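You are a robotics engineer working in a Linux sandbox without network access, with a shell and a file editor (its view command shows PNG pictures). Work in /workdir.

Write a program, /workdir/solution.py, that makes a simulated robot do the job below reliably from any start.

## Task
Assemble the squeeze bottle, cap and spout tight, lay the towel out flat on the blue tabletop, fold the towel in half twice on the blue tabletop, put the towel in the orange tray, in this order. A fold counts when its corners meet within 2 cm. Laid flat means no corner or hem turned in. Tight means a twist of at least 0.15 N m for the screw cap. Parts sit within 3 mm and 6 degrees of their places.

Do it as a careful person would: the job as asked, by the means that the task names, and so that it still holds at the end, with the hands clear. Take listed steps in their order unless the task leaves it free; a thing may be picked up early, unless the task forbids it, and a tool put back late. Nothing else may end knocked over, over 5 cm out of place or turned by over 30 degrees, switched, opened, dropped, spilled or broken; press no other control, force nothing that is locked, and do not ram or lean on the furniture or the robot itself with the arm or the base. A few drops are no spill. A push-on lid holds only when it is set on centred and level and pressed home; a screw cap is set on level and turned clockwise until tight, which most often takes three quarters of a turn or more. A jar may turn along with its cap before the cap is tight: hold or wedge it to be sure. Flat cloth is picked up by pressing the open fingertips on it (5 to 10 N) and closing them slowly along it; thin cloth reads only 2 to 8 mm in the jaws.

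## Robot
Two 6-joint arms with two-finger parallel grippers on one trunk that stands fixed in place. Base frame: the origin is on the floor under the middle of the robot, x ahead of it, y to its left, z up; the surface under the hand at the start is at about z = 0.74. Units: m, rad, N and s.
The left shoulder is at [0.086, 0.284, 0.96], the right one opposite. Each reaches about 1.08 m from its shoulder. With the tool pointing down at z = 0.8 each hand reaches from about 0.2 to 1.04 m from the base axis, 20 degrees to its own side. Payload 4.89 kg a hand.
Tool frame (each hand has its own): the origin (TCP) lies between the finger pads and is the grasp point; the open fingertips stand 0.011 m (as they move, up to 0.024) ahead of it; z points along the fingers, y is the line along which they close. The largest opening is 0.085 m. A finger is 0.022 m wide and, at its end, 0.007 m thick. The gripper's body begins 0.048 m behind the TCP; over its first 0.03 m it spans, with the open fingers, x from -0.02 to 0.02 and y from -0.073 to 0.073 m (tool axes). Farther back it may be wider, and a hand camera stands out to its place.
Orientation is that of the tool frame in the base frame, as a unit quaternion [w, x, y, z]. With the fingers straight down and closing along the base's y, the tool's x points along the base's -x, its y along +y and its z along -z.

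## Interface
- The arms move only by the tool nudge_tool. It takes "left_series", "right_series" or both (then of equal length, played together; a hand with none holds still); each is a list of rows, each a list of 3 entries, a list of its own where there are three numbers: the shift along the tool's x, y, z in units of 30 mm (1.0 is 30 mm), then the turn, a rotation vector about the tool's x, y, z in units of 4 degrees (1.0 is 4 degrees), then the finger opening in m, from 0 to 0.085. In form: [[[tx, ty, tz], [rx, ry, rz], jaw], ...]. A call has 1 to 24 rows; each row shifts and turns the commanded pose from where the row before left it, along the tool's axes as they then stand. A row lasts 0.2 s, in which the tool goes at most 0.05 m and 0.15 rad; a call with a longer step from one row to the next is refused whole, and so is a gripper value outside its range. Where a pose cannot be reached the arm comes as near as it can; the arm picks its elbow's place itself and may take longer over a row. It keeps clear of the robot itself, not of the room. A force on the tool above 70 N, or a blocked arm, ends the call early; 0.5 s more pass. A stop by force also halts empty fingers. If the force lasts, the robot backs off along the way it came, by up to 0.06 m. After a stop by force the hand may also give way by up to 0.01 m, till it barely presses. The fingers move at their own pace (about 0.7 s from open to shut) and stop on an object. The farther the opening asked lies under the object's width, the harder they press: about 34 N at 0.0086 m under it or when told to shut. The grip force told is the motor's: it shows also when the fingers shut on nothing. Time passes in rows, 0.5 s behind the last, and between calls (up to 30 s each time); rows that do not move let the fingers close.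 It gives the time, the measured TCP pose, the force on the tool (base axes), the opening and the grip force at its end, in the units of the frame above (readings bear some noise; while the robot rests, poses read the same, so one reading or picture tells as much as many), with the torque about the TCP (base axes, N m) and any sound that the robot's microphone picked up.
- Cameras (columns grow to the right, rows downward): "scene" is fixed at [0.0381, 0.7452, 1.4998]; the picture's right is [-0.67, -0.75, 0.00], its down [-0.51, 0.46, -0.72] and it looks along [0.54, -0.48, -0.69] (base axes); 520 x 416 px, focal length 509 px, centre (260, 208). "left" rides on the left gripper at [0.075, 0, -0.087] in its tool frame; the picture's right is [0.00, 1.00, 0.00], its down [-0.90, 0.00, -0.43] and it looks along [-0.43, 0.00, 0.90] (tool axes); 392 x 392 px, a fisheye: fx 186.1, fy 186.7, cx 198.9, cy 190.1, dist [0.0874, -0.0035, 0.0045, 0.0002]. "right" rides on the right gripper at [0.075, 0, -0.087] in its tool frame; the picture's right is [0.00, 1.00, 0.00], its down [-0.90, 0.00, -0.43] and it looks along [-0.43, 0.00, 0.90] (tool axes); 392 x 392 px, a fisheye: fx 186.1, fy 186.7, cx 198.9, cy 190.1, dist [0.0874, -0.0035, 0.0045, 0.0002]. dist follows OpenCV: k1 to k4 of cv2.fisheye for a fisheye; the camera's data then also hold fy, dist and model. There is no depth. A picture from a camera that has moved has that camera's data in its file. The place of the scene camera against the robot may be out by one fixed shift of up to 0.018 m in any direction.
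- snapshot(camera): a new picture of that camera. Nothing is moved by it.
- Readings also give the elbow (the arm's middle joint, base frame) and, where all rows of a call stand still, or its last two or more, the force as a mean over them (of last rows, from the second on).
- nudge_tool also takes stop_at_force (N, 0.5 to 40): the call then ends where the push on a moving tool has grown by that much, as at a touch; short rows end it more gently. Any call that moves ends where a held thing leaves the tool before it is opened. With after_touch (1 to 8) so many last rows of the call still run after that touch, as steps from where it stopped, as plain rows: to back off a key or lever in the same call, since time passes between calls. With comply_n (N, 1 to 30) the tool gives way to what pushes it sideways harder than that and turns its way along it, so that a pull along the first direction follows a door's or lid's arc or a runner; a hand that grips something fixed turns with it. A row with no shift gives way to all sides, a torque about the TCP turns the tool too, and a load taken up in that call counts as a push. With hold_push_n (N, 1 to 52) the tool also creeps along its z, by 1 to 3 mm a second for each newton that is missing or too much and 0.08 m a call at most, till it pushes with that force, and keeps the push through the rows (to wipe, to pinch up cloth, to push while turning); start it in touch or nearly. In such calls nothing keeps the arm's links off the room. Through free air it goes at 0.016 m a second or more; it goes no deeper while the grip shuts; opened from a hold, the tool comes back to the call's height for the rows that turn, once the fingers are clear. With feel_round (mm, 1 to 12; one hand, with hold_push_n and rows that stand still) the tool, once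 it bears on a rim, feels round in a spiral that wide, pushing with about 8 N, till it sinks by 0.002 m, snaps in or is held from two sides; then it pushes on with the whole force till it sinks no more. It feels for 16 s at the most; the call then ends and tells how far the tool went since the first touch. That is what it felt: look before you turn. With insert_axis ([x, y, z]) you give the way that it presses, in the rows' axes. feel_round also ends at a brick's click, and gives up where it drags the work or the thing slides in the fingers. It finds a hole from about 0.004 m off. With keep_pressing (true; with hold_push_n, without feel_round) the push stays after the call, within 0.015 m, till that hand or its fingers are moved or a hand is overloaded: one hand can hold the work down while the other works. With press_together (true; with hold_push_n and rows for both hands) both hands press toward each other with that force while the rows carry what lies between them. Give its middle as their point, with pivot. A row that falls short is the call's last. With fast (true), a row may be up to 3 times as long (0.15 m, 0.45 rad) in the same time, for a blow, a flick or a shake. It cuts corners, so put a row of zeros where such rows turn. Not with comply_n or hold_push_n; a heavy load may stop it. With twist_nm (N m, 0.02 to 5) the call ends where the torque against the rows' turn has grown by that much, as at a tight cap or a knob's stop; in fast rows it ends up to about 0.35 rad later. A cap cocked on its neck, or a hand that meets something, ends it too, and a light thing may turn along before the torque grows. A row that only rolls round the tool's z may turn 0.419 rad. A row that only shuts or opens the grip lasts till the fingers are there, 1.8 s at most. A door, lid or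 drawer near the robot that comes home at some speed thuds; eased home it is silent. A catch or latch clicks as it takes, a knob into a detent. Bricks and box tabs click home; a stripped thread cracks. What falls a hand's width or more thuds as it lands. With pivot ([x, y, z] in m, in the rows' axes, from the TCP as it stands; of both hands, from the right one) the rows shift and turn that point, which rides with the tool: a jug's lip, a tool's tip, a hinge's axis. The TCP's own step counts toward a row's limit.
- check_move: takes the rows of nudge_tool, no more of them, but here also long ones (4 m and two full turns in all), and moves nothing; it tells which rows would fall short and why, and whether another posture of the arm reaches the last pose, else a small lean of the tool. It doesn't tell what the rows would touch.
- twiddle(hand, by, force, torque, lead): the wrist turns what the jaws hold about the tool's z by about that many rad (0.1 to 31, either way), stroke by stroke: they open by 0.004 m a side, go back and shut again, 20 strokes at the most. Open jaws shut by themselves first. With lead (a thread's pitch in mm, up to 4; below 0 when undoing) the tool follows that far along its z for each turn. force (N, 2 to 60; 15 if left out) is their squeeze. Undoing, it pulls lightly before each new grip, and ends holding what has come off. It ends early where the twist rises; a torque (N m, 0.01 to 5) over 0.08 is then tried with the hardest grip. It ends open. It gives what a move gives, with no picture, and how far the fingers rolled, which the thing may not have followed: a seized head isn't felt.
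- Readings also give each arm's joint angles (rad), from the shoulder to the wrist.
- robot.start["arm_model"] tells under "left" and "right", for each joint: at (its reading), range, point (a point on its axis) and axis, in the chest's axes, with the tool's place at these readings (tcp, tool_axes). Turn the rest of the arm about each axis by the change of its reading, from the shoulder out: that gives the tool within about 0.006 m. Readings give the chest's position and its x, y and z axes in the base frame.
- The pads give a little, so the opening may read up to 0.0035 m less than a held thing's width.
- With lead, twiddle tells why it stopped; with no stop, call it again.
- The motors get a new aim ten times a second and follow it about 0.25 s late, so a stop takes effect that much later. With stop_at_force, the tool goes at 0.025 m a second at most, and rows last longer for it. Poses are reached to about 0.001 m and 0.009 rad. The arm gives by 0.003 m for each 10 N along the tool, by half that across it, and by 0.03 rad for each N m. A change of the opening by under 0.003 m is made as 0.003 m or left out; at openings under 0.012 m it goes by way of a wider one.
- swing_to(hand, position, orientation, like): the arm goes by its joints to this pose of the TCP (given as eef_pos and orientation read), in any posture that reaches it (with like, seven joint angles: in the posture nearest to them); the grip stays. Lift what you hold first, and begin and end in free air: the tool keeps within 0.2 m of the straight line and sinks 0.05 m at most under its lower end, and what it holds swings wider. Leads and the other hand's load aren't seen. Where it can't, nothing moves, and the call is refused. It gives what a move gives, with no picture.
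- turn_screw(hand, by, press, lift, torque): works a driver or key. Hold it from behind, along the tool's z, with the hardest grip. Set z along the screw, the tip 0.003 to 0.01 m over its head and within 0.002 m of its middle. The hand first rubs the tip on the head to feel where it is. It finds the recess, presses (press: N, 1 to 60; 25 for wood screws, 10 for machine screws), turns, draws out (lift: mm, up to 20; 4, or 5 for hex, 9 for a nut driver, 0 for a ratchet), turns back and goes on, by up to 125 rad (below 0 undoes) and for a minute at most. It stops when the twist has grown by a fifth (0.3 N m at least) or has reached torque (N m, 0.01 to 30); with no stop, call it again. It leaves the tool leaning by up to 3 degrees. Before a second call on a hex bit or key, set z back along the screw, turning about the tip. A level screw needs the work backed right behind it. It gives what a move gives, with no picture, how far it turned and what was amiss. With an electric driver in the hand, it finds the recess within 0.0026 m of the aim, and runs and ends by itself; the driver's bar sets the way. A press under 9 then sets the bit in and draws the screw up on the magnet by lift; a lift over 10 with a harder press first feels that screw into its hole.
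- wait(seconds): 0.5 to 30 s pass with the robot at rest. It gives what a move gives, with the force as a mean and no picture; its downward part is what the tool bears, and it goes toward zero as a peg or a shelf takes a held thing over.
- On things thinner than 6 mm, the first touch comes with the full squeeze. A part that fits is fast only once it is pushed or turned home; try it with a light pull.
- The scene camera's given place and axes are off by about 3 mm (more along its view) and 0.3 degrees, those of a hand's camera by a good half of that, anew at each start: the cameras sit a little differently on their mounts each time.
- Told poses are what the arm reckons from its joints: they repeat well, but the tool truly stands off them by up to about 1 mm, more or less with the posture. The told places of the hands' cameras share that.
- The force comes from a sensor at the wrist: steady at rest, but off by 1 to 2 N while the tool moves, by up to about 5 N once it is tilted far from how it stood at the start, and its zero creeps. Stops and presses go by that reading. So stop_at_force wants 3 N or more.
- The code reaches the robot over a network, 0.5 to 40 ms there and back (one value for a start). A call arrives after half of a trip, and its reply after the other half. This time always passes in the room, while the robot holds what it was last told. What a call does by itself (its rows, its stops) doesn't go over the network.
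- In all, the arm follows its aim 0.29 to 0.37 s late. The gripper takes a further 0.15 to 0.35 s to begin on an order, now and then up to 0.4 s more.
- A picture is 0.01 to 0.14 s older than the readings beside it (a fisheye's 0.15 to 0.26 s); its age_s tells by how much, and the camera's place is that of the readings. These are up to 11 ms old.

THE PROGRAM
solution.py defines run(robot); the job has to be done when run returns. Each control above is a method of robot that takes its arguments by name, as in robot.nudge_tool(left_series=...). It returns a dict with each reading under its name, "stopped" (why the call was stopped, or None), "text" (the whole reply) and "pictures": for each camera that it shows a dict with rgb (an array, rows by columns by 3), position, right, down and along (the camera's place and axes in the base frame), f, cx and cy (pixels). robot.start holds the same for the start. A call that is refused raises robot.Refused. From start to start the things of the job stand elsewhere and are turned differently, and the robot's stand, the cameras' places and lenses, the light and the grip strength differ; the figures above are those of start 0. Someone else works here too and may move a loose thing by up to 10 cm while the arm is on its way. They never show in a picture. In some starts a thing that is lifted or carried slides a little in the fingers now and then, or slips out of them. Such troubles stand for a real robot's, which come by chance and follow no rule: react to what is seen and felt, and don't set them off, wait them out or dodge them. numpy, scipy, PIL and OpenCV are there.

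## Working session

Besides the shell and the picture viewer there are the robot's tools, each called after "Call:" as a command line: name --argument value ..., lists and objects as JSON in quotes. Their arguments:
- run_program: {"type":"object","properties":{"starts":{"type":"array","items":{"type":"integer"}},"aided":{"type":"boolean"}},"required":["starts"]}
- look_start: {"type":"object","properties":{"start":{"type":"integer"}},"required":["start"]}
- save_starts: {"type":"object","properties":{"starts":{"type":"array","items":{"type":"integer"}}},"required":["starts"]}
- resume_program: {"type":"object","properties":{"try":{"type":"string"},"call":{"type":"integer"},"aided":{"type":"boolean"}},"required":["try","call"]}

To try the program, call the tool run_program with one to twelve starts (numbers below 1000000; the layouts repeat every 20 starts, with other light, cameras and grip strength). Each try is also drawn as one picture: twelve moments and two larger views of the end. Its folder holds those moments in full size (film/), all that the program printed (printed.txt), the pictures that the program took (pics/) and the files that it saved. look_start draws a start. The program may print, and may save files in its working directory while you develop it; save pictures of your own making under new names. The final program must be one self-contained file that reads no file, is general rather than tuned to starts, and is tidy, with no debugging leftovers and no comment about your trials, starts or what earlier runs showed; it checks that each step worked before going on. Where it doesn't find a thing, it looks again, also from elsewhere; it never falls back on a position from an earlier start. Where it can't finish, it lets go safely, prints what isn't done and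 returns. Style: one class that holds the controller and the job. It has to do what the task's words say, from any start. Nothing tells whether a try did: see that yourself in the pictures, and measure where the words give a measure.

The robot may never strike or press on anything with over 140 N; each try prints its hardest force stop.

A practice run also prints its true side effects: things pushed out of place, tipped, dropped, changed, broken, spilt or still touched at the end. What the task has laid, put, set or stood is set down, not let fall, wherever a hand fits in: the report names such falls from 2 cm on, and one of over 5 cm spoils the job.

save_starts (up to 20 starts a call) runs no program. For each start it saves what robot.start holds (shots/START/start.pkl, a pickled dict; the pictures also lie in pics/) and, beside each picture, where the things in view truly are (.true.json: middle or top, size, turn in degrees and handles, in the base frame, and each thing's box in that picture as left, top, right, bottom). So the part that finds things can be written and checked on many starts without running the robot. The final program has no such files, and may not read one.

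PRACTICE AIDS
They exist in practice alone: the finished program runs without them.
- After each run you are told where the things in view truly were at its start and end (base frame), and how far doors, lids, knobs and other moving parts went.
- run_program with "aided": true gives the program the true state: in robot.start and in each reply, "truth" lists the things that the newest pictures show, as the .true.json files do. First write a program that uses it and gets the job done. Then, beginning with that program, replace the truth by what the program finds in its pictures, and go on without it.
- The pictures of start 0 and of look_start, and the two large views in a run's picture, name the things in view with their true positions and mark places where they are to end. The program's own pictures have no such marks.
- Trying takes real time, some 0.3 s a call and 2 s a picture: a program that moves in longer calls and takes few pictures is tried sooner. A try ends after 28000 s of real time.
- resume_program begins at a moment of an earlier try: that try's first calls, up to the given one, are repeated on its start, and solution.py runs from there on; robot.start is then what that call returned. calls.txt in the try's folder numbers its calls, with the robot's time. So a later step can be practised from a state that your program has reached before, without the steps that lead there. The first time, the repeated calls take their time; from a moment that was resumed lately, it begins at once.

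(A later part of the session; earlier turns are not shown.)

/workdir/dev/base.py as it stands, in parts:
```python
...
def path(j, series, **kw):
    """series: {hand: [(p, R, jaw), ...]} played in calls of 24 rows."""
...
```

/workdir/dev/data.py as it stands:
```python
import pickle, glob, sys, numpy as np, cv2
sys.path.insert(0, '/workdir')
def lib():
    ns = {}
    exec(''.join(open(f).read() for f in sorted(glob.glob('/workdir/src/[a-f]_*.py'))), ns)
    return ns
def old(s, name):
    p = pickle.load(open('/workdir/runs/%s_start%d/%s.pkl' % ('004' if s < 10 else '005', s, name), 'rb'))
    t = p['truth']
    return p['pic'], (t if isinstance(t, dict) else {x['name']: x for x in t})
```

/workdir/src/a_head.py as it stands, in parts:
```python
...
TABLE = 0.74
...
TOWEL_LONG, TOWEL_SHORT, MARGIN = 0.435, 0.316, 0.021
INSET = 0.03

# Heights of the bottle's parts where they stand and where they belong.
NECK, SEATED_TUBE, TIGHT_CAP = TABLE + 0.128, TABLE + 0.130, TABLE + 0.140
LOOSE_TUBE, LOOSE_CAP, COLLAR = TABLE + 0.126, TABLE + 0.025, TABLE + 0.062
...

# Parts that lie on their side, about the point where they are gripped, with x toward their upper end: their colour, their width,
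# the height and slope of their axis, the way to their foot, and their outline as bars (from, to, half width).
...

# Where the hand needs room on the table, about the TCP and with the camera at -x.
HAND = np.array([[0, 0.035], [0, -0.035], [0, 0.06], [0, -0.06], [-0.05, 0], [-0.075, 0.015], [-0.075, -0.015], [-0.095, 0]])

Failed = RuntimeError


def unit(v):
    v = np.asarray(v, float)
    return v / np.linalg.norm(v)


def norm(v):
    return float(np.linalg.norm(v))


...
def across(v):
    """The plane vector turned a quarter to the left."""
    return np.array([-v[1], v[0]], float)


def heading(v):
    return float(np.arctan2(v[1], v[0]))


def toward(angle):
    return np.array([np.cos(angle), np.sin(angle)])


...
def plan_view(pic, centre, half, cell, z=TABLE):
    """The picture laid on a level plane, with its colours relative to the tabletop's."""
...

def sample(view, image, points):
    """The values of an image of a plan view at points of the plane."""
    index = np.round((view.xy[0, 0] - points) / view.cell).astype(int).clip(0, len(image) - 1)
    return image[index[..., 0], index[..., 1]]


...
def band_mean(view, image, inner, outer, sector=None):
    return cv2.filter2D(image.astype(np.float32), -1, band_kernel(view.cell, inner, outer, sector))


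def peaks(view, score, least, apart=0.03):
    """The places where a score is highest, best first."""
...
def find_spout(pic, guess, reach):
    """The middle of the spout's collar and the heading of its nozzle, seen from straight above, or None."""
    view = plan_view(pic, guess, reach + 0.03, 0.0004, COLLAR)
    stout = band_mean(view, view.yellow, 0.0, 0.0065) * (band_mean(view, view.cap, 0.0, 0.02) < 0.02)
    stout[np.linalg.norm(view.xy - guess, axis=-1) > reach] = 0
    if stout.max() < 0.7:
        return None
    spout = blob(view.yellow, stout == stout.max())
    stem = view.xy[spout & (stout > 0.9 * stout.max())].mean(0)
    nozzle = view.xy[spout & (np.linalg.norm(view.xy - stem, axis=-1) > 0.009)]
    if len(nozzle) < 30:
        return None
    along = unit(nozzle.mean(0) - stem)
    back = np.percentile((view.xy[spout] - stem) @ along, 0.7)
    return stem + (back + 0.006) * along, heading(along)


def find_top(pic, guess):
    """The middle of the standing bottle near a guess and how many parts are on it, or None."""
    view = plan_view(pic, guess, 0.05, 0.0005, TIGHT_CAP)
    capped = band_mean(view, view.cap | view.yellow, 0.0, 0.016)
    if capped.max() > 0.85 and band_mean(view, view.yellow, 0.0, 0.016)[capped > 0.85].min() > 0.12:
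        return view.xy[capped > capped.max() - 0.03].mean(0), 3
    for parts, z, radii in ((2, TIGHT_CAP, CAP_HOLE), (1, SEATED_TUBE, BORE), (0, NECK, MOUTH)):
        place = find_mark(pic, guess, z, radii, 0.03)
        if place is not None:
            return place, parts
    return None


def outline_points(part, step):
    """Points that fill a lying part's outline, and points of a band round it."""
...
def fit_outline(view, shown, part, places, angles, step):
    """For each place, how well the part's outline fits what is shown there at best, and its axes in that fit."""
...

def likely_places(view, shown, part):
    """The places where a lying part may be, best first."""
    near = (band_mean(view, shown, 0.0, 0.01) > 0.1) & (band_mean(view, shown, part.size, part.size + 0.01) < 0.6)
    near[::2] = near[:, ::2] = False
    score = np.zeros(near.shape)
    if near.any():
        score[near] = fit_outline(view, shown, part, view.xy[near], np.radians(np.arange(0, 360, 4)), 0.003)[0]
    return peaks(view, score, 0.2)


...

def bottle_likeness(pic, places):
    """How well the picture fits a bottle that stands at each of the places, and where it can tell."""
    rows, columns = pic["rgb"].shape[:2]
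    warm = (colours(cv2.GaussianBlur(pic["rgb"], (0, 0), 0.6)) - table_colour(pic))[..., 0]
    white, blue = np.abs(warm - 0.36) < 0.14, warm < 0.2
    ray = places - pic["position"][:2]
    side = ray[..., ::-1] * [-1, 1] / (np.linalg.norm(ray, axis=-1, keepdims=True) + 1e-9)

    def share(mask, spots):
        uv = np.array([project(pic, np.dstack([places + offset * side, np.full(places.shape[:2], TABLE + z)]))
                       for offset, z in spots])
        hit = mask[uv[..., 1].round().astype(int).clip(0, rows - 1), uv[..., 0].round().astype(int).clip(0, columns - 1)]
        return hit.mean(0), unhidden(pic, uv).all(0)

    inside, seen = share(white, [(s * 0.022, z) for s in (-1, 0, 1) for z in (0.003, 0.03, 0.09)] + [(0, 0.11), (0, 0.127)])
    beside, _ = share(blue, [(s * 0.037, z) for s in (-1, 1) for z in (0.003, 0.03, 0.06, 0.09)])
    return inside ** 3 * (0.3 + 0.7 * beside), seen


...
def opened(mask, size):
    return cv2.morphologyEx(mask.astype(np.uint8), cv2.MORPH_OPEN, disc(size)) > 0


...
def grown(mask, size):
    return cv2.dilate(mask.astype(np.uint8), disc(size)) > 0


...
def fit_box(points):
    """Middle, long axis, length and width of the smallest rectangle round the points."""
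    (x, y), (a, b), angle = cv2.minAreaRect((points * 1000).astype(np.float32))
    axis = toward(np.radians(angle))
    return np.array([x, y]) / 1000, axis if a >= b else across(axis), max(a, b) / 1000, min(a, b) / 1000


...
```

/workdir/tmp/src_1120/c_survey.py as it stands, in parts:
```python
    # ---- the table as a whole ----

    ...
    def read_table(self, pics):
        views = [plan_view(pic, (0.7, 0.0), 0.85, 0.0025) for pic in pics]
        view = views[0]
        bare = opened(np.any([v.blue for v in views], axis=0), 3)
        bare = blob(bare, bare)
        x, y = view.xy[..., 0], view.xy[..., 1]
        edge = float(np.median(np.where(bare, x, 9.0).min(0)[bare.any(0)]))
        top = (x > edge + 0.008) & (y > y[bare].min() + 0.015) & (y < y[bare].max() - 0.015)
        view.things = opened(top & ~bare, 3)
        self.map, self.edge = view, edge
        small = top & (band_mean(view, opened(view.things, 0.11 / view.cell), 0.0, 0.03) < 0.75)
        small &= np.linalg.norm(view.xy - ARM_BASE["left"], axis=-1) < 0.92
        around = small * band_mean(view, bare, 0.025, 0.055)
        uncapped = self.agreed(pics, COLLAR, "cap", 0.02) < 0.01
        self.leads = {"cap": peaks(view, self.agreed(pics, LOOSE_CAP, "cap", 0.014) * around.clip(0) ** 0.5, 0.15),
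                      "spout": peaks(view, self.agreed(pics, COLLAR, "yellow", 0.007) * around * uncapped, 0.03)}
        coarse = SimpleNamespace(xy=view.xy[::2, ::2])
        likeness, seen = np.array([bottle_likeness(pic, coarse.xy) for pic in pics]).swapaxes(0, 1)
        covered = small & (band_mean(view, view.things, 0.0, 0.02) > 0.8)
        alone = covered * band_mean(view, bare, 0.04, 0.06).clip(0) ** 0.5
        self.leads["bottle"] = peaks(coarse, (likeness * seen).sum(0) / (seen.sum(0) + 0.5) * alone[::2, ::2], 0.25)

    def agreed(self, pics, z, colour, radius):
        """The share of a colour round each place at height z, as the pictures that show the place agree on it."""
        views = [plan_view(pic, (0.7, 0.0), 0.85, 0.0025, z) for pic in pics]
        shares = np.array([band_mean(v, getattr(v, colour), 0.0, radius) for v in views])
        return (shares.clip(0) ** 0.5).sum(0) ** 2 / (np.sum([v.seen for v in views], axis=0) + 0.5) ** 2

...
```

View /workdir/tmp/a.png

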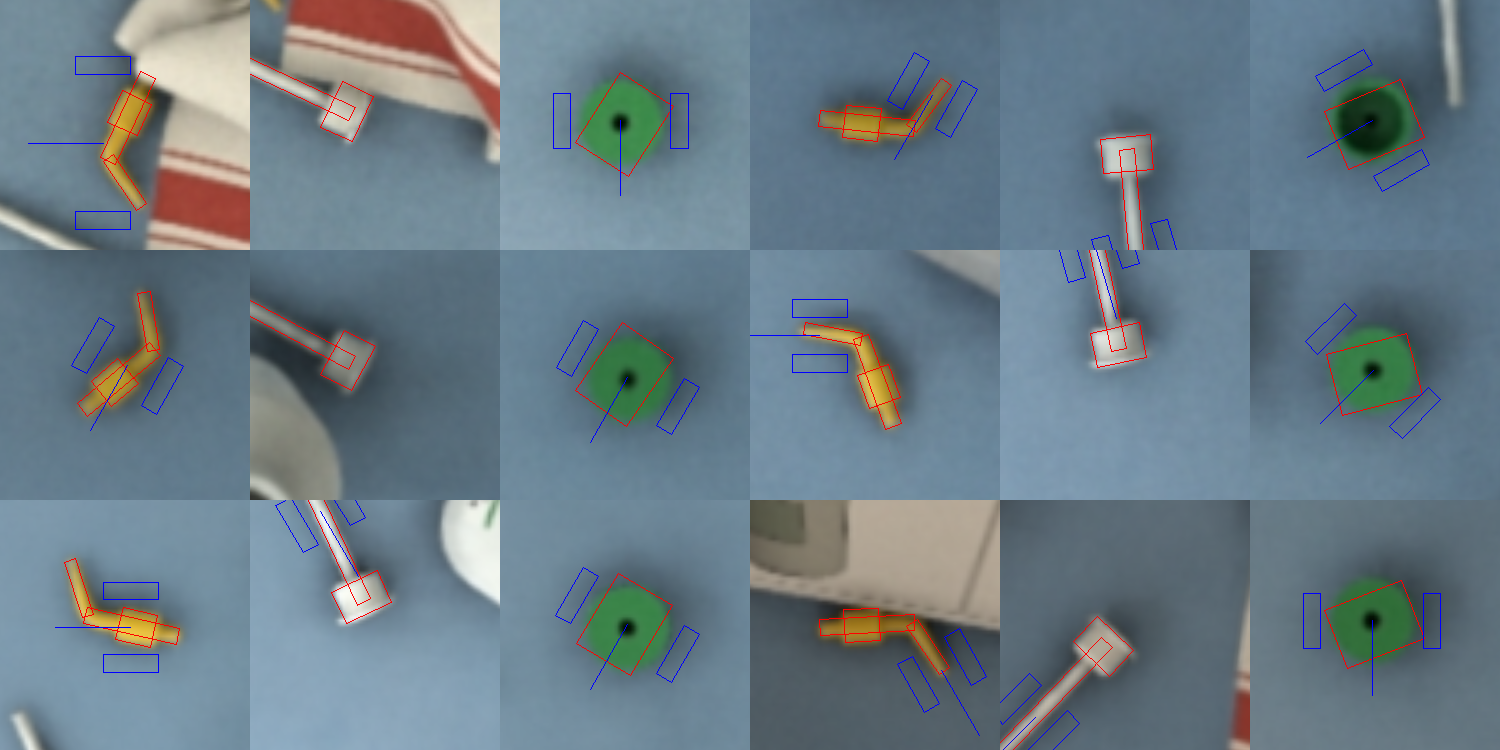

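```bash
cd /workdir; cat > dev/ttop.py <<'E'
import sys,time,collections; sys.path.insert(0,'/workdir/dev')
from data import *
L=lib(); globals().update(L)
C=collections.Counter()
for d in sys.argv[1:]:
    for f in sorted(glob.glob(d+'/p*.pkl')):
        p=pickle.load(open(f,'rb')); T=p['truth']
        if p['hand']!='left' or 'squeeze bottle' not in T: continue
        b=np.array(T['squeeze bottle']['centre'][:2])
        if norm(p['pos'][:2]-b)>.09 or p['pos'][2]>1.05: continue
        n=sum(norm(np.array(T[k]['centre'][:2])-b)<.012 and abs(T[k]['centre'][2]-z)<.008 for k,z in (('dip tube',.809),('screw cap',.867),('spout',.896)) if k in T)
        r=find_top(p['pic'],b+[.005,-.005])
        C[n,r and r[1]]+=1
        if r is None or r[1]!=n or norm(r[0]-b)>.004: print(f,n,r and (r[1],((r[0]-b)*1000).round(1)),p['pos'].round(3))
print(C)
E
python3 dev/ttop.py runs/018_start* runs/019_start*
```

```text
runs/018_start14/p028.pkl 0 (1, array([0. , 1.1])) [0.444 0.41  0.958]
runs/018_start14/p043.pkl 0 (1, array([-2. , -0.2])) [0.4   0.409 1.033]
runs/018_start17/p032.pkl 0 (1, array([-2.1, -0.9])) [0.445 0.241 0.958]
runs/018_start17/p034.pkl 0 (0, array([-3.2,  3.1])) [0.371 0.241 0.958]
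runs/018_start17/p047.pkl 0 (1, array([-2.3,  1.6])) [0.402 0.244 1.032]
runs/018_start19/p029.pkl 0 (1, array([ 0.2, -1.5])) [0.591 0.207 0.958]
runs/018_start19/p044.pkl 0 (1, array([-4.3, -0.1])) [0.544 0.209 1.033]
runs/018_start8/p027.pkl 0 (1, array([-0.2, -1.6])) [0.545 0.358 0.958]
runs/018_start8/p040.pkl 0 (1, array([-1.9, -0.5])) [0.502 0.359 1.031]
runs/019_start10/p030.pkl 0 (1, array([ 0.9, -0.1])) [0.449 0.408 0.957]
runs/019_start10/p047.pkl 0 (1, array([-2.2,  0.9])) [0.404 0.41  1.034]
runs/019_start11/p012.pkl 0 (1, array([-4.7,  1.4])) [0.579 0.454 0.958]
runs/019_start11/p028.pkl 0 (1, array([-0.2, -0.6])) [0.546 0.408 0.958]
runs/019_start11/p045.pkl 0 (1, array([-3.6,  0.1])) [0.501 0.408 1.032]
runs/019_start12/p012.pkl 0 (1, array([-6.9, -0.1])) [0.71  0.324 0.959]
runs/019_start12/p030.pkl 0 (1, array([-2.1, -1.1])) [0.593 0.31  0.958]
runs/019_start2/p028.pkl 0 (1, array([ 1.7, -0.6])) [0.502 0.46  0.958]
runs/019_start2/p041.pkl 0 (1, array([-2.7, -0. ])) [0.456 0.46  1.034]
runs/019_start23/p030.pkl 0 (1, array([ 1. , -0.4])) [0.497 0.36  0.958]
runs/019_start4/p030.pkl 0 (1, array([ 1.3, -2.7])) [0.449 0.357 0.958]
runs/019_start43/p032.pkl 0 (1, array([ 0.7, -0.5])) [0.497 0.359 0.958]
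runs/019_start43/p045.pkl 0 (1, array([-1.2,  0.3])) [0.454 0.358 1.031]
runs/019_start5/p028.pkl 0 (1, array([-0.2,  0.5])) [0.447 0.36  0.958]
runs/019_start5/p042.pkl 0 (1, array([-3.9,  1.2])) [0.402 0.357 1.032]
Counter({(0, 0): 94, (1, 1): 52, (0, 1): 23, (2, 2): 15, (3, 3): 14})
```

```bash
cd /workdir; sed -i 's/((2, TIGHT_CAP, CAP_HOLE), (1, SEATED_TUBE, BORE), (0, NECK, MOUTH))/((2, TIGHT_CAP, CAP_HOLE), (0, NECK, MOUTH), (1, SEATED_TUBE, BORE))/' src/a_head.py; python3 dev/ttop.py runs/018_start* runs/019_start*
```

```text
runs/018_start17/p034.pkl 0 (0, array([-3.2,  3.1])) [0.371 0.241 0.958]
Counter({(0, 0): 117, (1, 1): 52, (2, 2): 15, (3, 3): 14})
```

```bash
cd /workdir; python3 - <<'E'
p='src/a_head.py'; s=open(p).read()
a=s.index("# Parts that lie on their side"); b=s.index("# Where the hand needs room")
s=s[:a]+'''# Parts that lie on their side, about the point where they are gripped and with x toward their upper end: their colour and the least
# fit that counts, their outline as bars (from, to, half width), the height and slope of their axis and the way to their foot;
# then the grip: its width and the opening asked, the tool's lean, and how far the point lies ahead of the TCP.
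LYING = {
    "bottle": SimpleNamespace(colour="white", least=0.68, bars=[((-0.075, 0), (0.022, 0), 0.028), ((0, 0), (0.035, 0), 0.02), ((0, 0), (0.053, 0), 0.012)],
                              rest=0.028, slope=0.0, foot=0.075, size=0.055, squeeze=0.048, lean=-0.35, ahead=0.003),
    "tube": SimpleNamespace(colour="white", least=0.55, bars=[((-0.125, 0), (-0.01, 0), 0.003), ((-0.019, 0), (-0.005, 0), 0.01)],
                            rest=0.0124, slope=0.075, foot=0.125, size=0.0236, squeeze=0.018, lean=0.0, ahead=0.0136),
    "cap": SimpleNamespace(colour="cap", least=0.55, bars=[((-0.0125, 0), (0.0125, 0), 0.0165)],
                           rest=0.0145, slope=0.0, foot=0.0145, size=0.0328, squeeze=0.0, lean=-0.6, ahead=0.018),
    "spout": SimpleNamespace(colour="yellow", least=0.45, bars=[((-0.022, 0), (0.016, 0), 0.0033), ((-0.012, 0), (0.002, 0), 0.0065), ((0.015, 0), (0.027, 0.02), 0.0025)],
                             rest=0.0065, slope=0.0, foot=0.022, size=0.0127, squeeze=0.0, lean=0.0, ahead=0.019)}

'''+s[b:]
s=s.replace("Failed = RuntimeError\n","# A step that may be tried again, and a thing that can't be found.\nFailed, Lost = RuntimeError, LookupError\n")
s=s.replace("INSET = 0.03\n","INSET = 0.03\nHOLDER = 0.05\nMOST_YAW = 2.6\n")
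s=s.replace('''    if len(nozzle) < 30:
        return None
    along = unit(nozzle.mean(0) - stem)
''','''    if len(nozzle) < 30 or fit_box(view.xy[spout])[2] > 0.046 or sample(view, band_mean(view, view.blue, 0.008, 0.016), stem) > 0.3:
        return None
    along = unit(nozzle.mean(0) - stem)
''')
s=s.replace('''"""The middle of the spout's collar and the heading of its nozzle, seen from straight above, or None."""''','''"""The middle of the spout's collar in the holder and the heading of its nozzle, seen from straight above, or None."""''')
a=s.index("def likely_places("); b=s.index("def bottle_likeness(")
s=s[:a]+'''def likely_places(pics, part, allowed):
    """The places where the pictures of the whole table may show a lying part, best first."""
    views = [whole_view(pic, TABLE + part.rest * 0.8) for pic in pics]
    view, shown = views[0], np.sum([getattr(v, part.colour) for v in views], axis=0) / (np.sum([v.seen for v in views], axis=0) + 0.2)
    near = allowed & (band_mean(view, shown, 0.0, 0.01) > 0.1) & (band_mean(view, shown, part.size, part.size + 0.01) < 0.6)
    near[::2] = near[:, ::2] = False
    score = np.zeros(near.shape)
    if near.any():
        score[near] = fit_outline(view, shown, part, view.xy[near], np.radians(np.arange(0, 360, 4)), 0.003)[0]
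    return peaks(view, score, 0.2)


def fit_lying(pic, part, guess, base):
    """The best fit near a guess of a part that lies at that height over the table."""
    view = plan_view(pic, guess, 0.18, 0.001, TABLE + base + part.rest * 0.8)
    shown = cv2.GaussianBlur(getattr(view, part.colour).astype(np.float32), (0, 0), 1.0)
    place, angle = guess, 0.0
    for reach, grain, sweep, turn in ((0.03, 0.003, 180, 4), (0.003, 0.0005, 5, 1)):
        steps = np.arange(-reach, reach + 1e-6, grain)
        places = place + np.stack(np.meshgrid(steps, steps), -1).reshape(-1, 2)
        scores, frames = fit_outline(view, shown, part, places, angle + np.radians(np.arange(-sweep, sweep, turn)), max(grain, 0.001))
        place, frame = places[scores.argmax()], frames[scores.argmax()]
        angle = heading(frame[0])
    return SimpleNamespace(place=place, up=frame[0], base=base, frame=frame, view=view, score=scores.max() - base)


def find_lying(pic, part, guess):
    """A part that lies near a guess, on the table or on something low, with the points it covers and the room round it; or None."""
    found = max((fit_lying(pic, part, guess, base) for base in (0.0, HOLDER)), key=lambda fit: fit.score)
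    if found.score < part.least:
        return None
    view, own = found.view, np.zeros(found.view.seen.shape, bool)
    own[cells(view, found.place + outline_points(part, 0.001)[0] @ found.frame)] = True
    found.points = view.xy[getattr(view, part.colour) & grown(own, 9)]
    found.room = clearance(view, opened(view.seen & (view.warm > 0.2) & ~grown(own, 11), 3))
    return found


def crowding(found, middle, yaw, width):
    """How badly a grip on a lying part is hemmed in by other things."""
    frame = np.array([toward(yaw), across(toward(yaw))])
    fingers = np.array([(x, side * (width / 2 + y)) for x in (-0.009, 0, 0.009) for side in (-1, 1) for y in (0.005, 0.01, 0.014)])
    return (15 * (0.004 - sample(found.view, found.room, middle + fingers @ frame)).clip(0).sum()
            + (0.03 - sample(found.view, found.room, middle + HAND @ frame)).clip(0).sum())


def clearest_grip(found):
    """The middle, yaw and width of the grip on a lying part that keeps the hand clearest of other things."""
    centre, options = found.points.mean(0), []
    for spot in found.points[::1 + len(found.points) // 60]:
        for yaw in np.linspace(-MOST_YAW, MOST_YAW, 21):
            side = across(toward(yaw))
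            between = (found.points[np.abs((found.points - spot) @ toward(yaw)) < 0.012] - spot) @ side
            middle, width = spot + side * (between.max() + between.min()) / 2, np.ptp(between)
            cost = crowding(found, middle, yaw, width) + 2 * width + 10 * (width > 0.066) + 1.5 * norm(middle - centre) + 0.005 * abs(yaw)
            options.append((cost, middle, yaw, width))
    return min(options, key=lambda option: option[0])[1:]


'''+s[b:]
s=s.replace('''def sample(view, image, points):
    """The values of an image of a plan view at points of the plane."""
    index = np.round((view.xy[0, 0] - points) / view.cell).astype(int).clip(0, len(image) - 1)
    return image[index[..., 0], index[..., 1]]
''','''def whole_view(pic, z=TABLE):
    return plan_view(pic, (0.7, 0.0), 0.85, 0.0025, z)


def cells(view, points):
    """The index of points of the plane in the images of a plan view."""
    index = np.round((view.xy[0, 0] - points) / view.cell).astype(int).clip(0, len(view.xy) - 1)
    return index[..., 0], index[..., 1]


def sample(view, image, points):
    return image[cells(view, points)]


def clearance(view, things):
    """The distance of each place from the nearest thing."""
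    return cv2.distanceTransform((~things).astype(np.uint8), cv2.DIST_L2, 5) * view.cell
''')
open(p,'w').write(s)

p='src/c_survey.py'; s=open(p).read()
s=s.replace("plan_view(pic, (0.7, 0.0), 0.85, 0.0025)","whole_view(pic)").replace("plan_view(pic, (0.7, 0.0), 0.85, 0.0025, ","whole_view(pic, ")
a=s.index("    # ---- the table as a whole") if "    # ---- the table as a whole" in s else 0
open(p,'w').write(s)
E
grep -n "the table as a whole" src/*.py; tail -5 src/b_motion.py; head -5 src/c_survey.py
```

```text
src/c_survey.py:1:    # ---- the table as a whole ----
                  {hand: (within_reach(hand, at(position, level)), axes, jaw)}, {hand: (position,)}, rest=1, **options)

    def parked(self, hand):
        return np.array([0.40, SIDE[hand] * 0.52, TABLE + 0.30]), down(), OPEN

    # ---- the table as a whole ----

    def survey(self, hands=HANDS):
        """Look over the table from high up: its bare top, its front edge, the tray and where the parts may be."""
        self.rise(TABLE + 0.30, hands)
```

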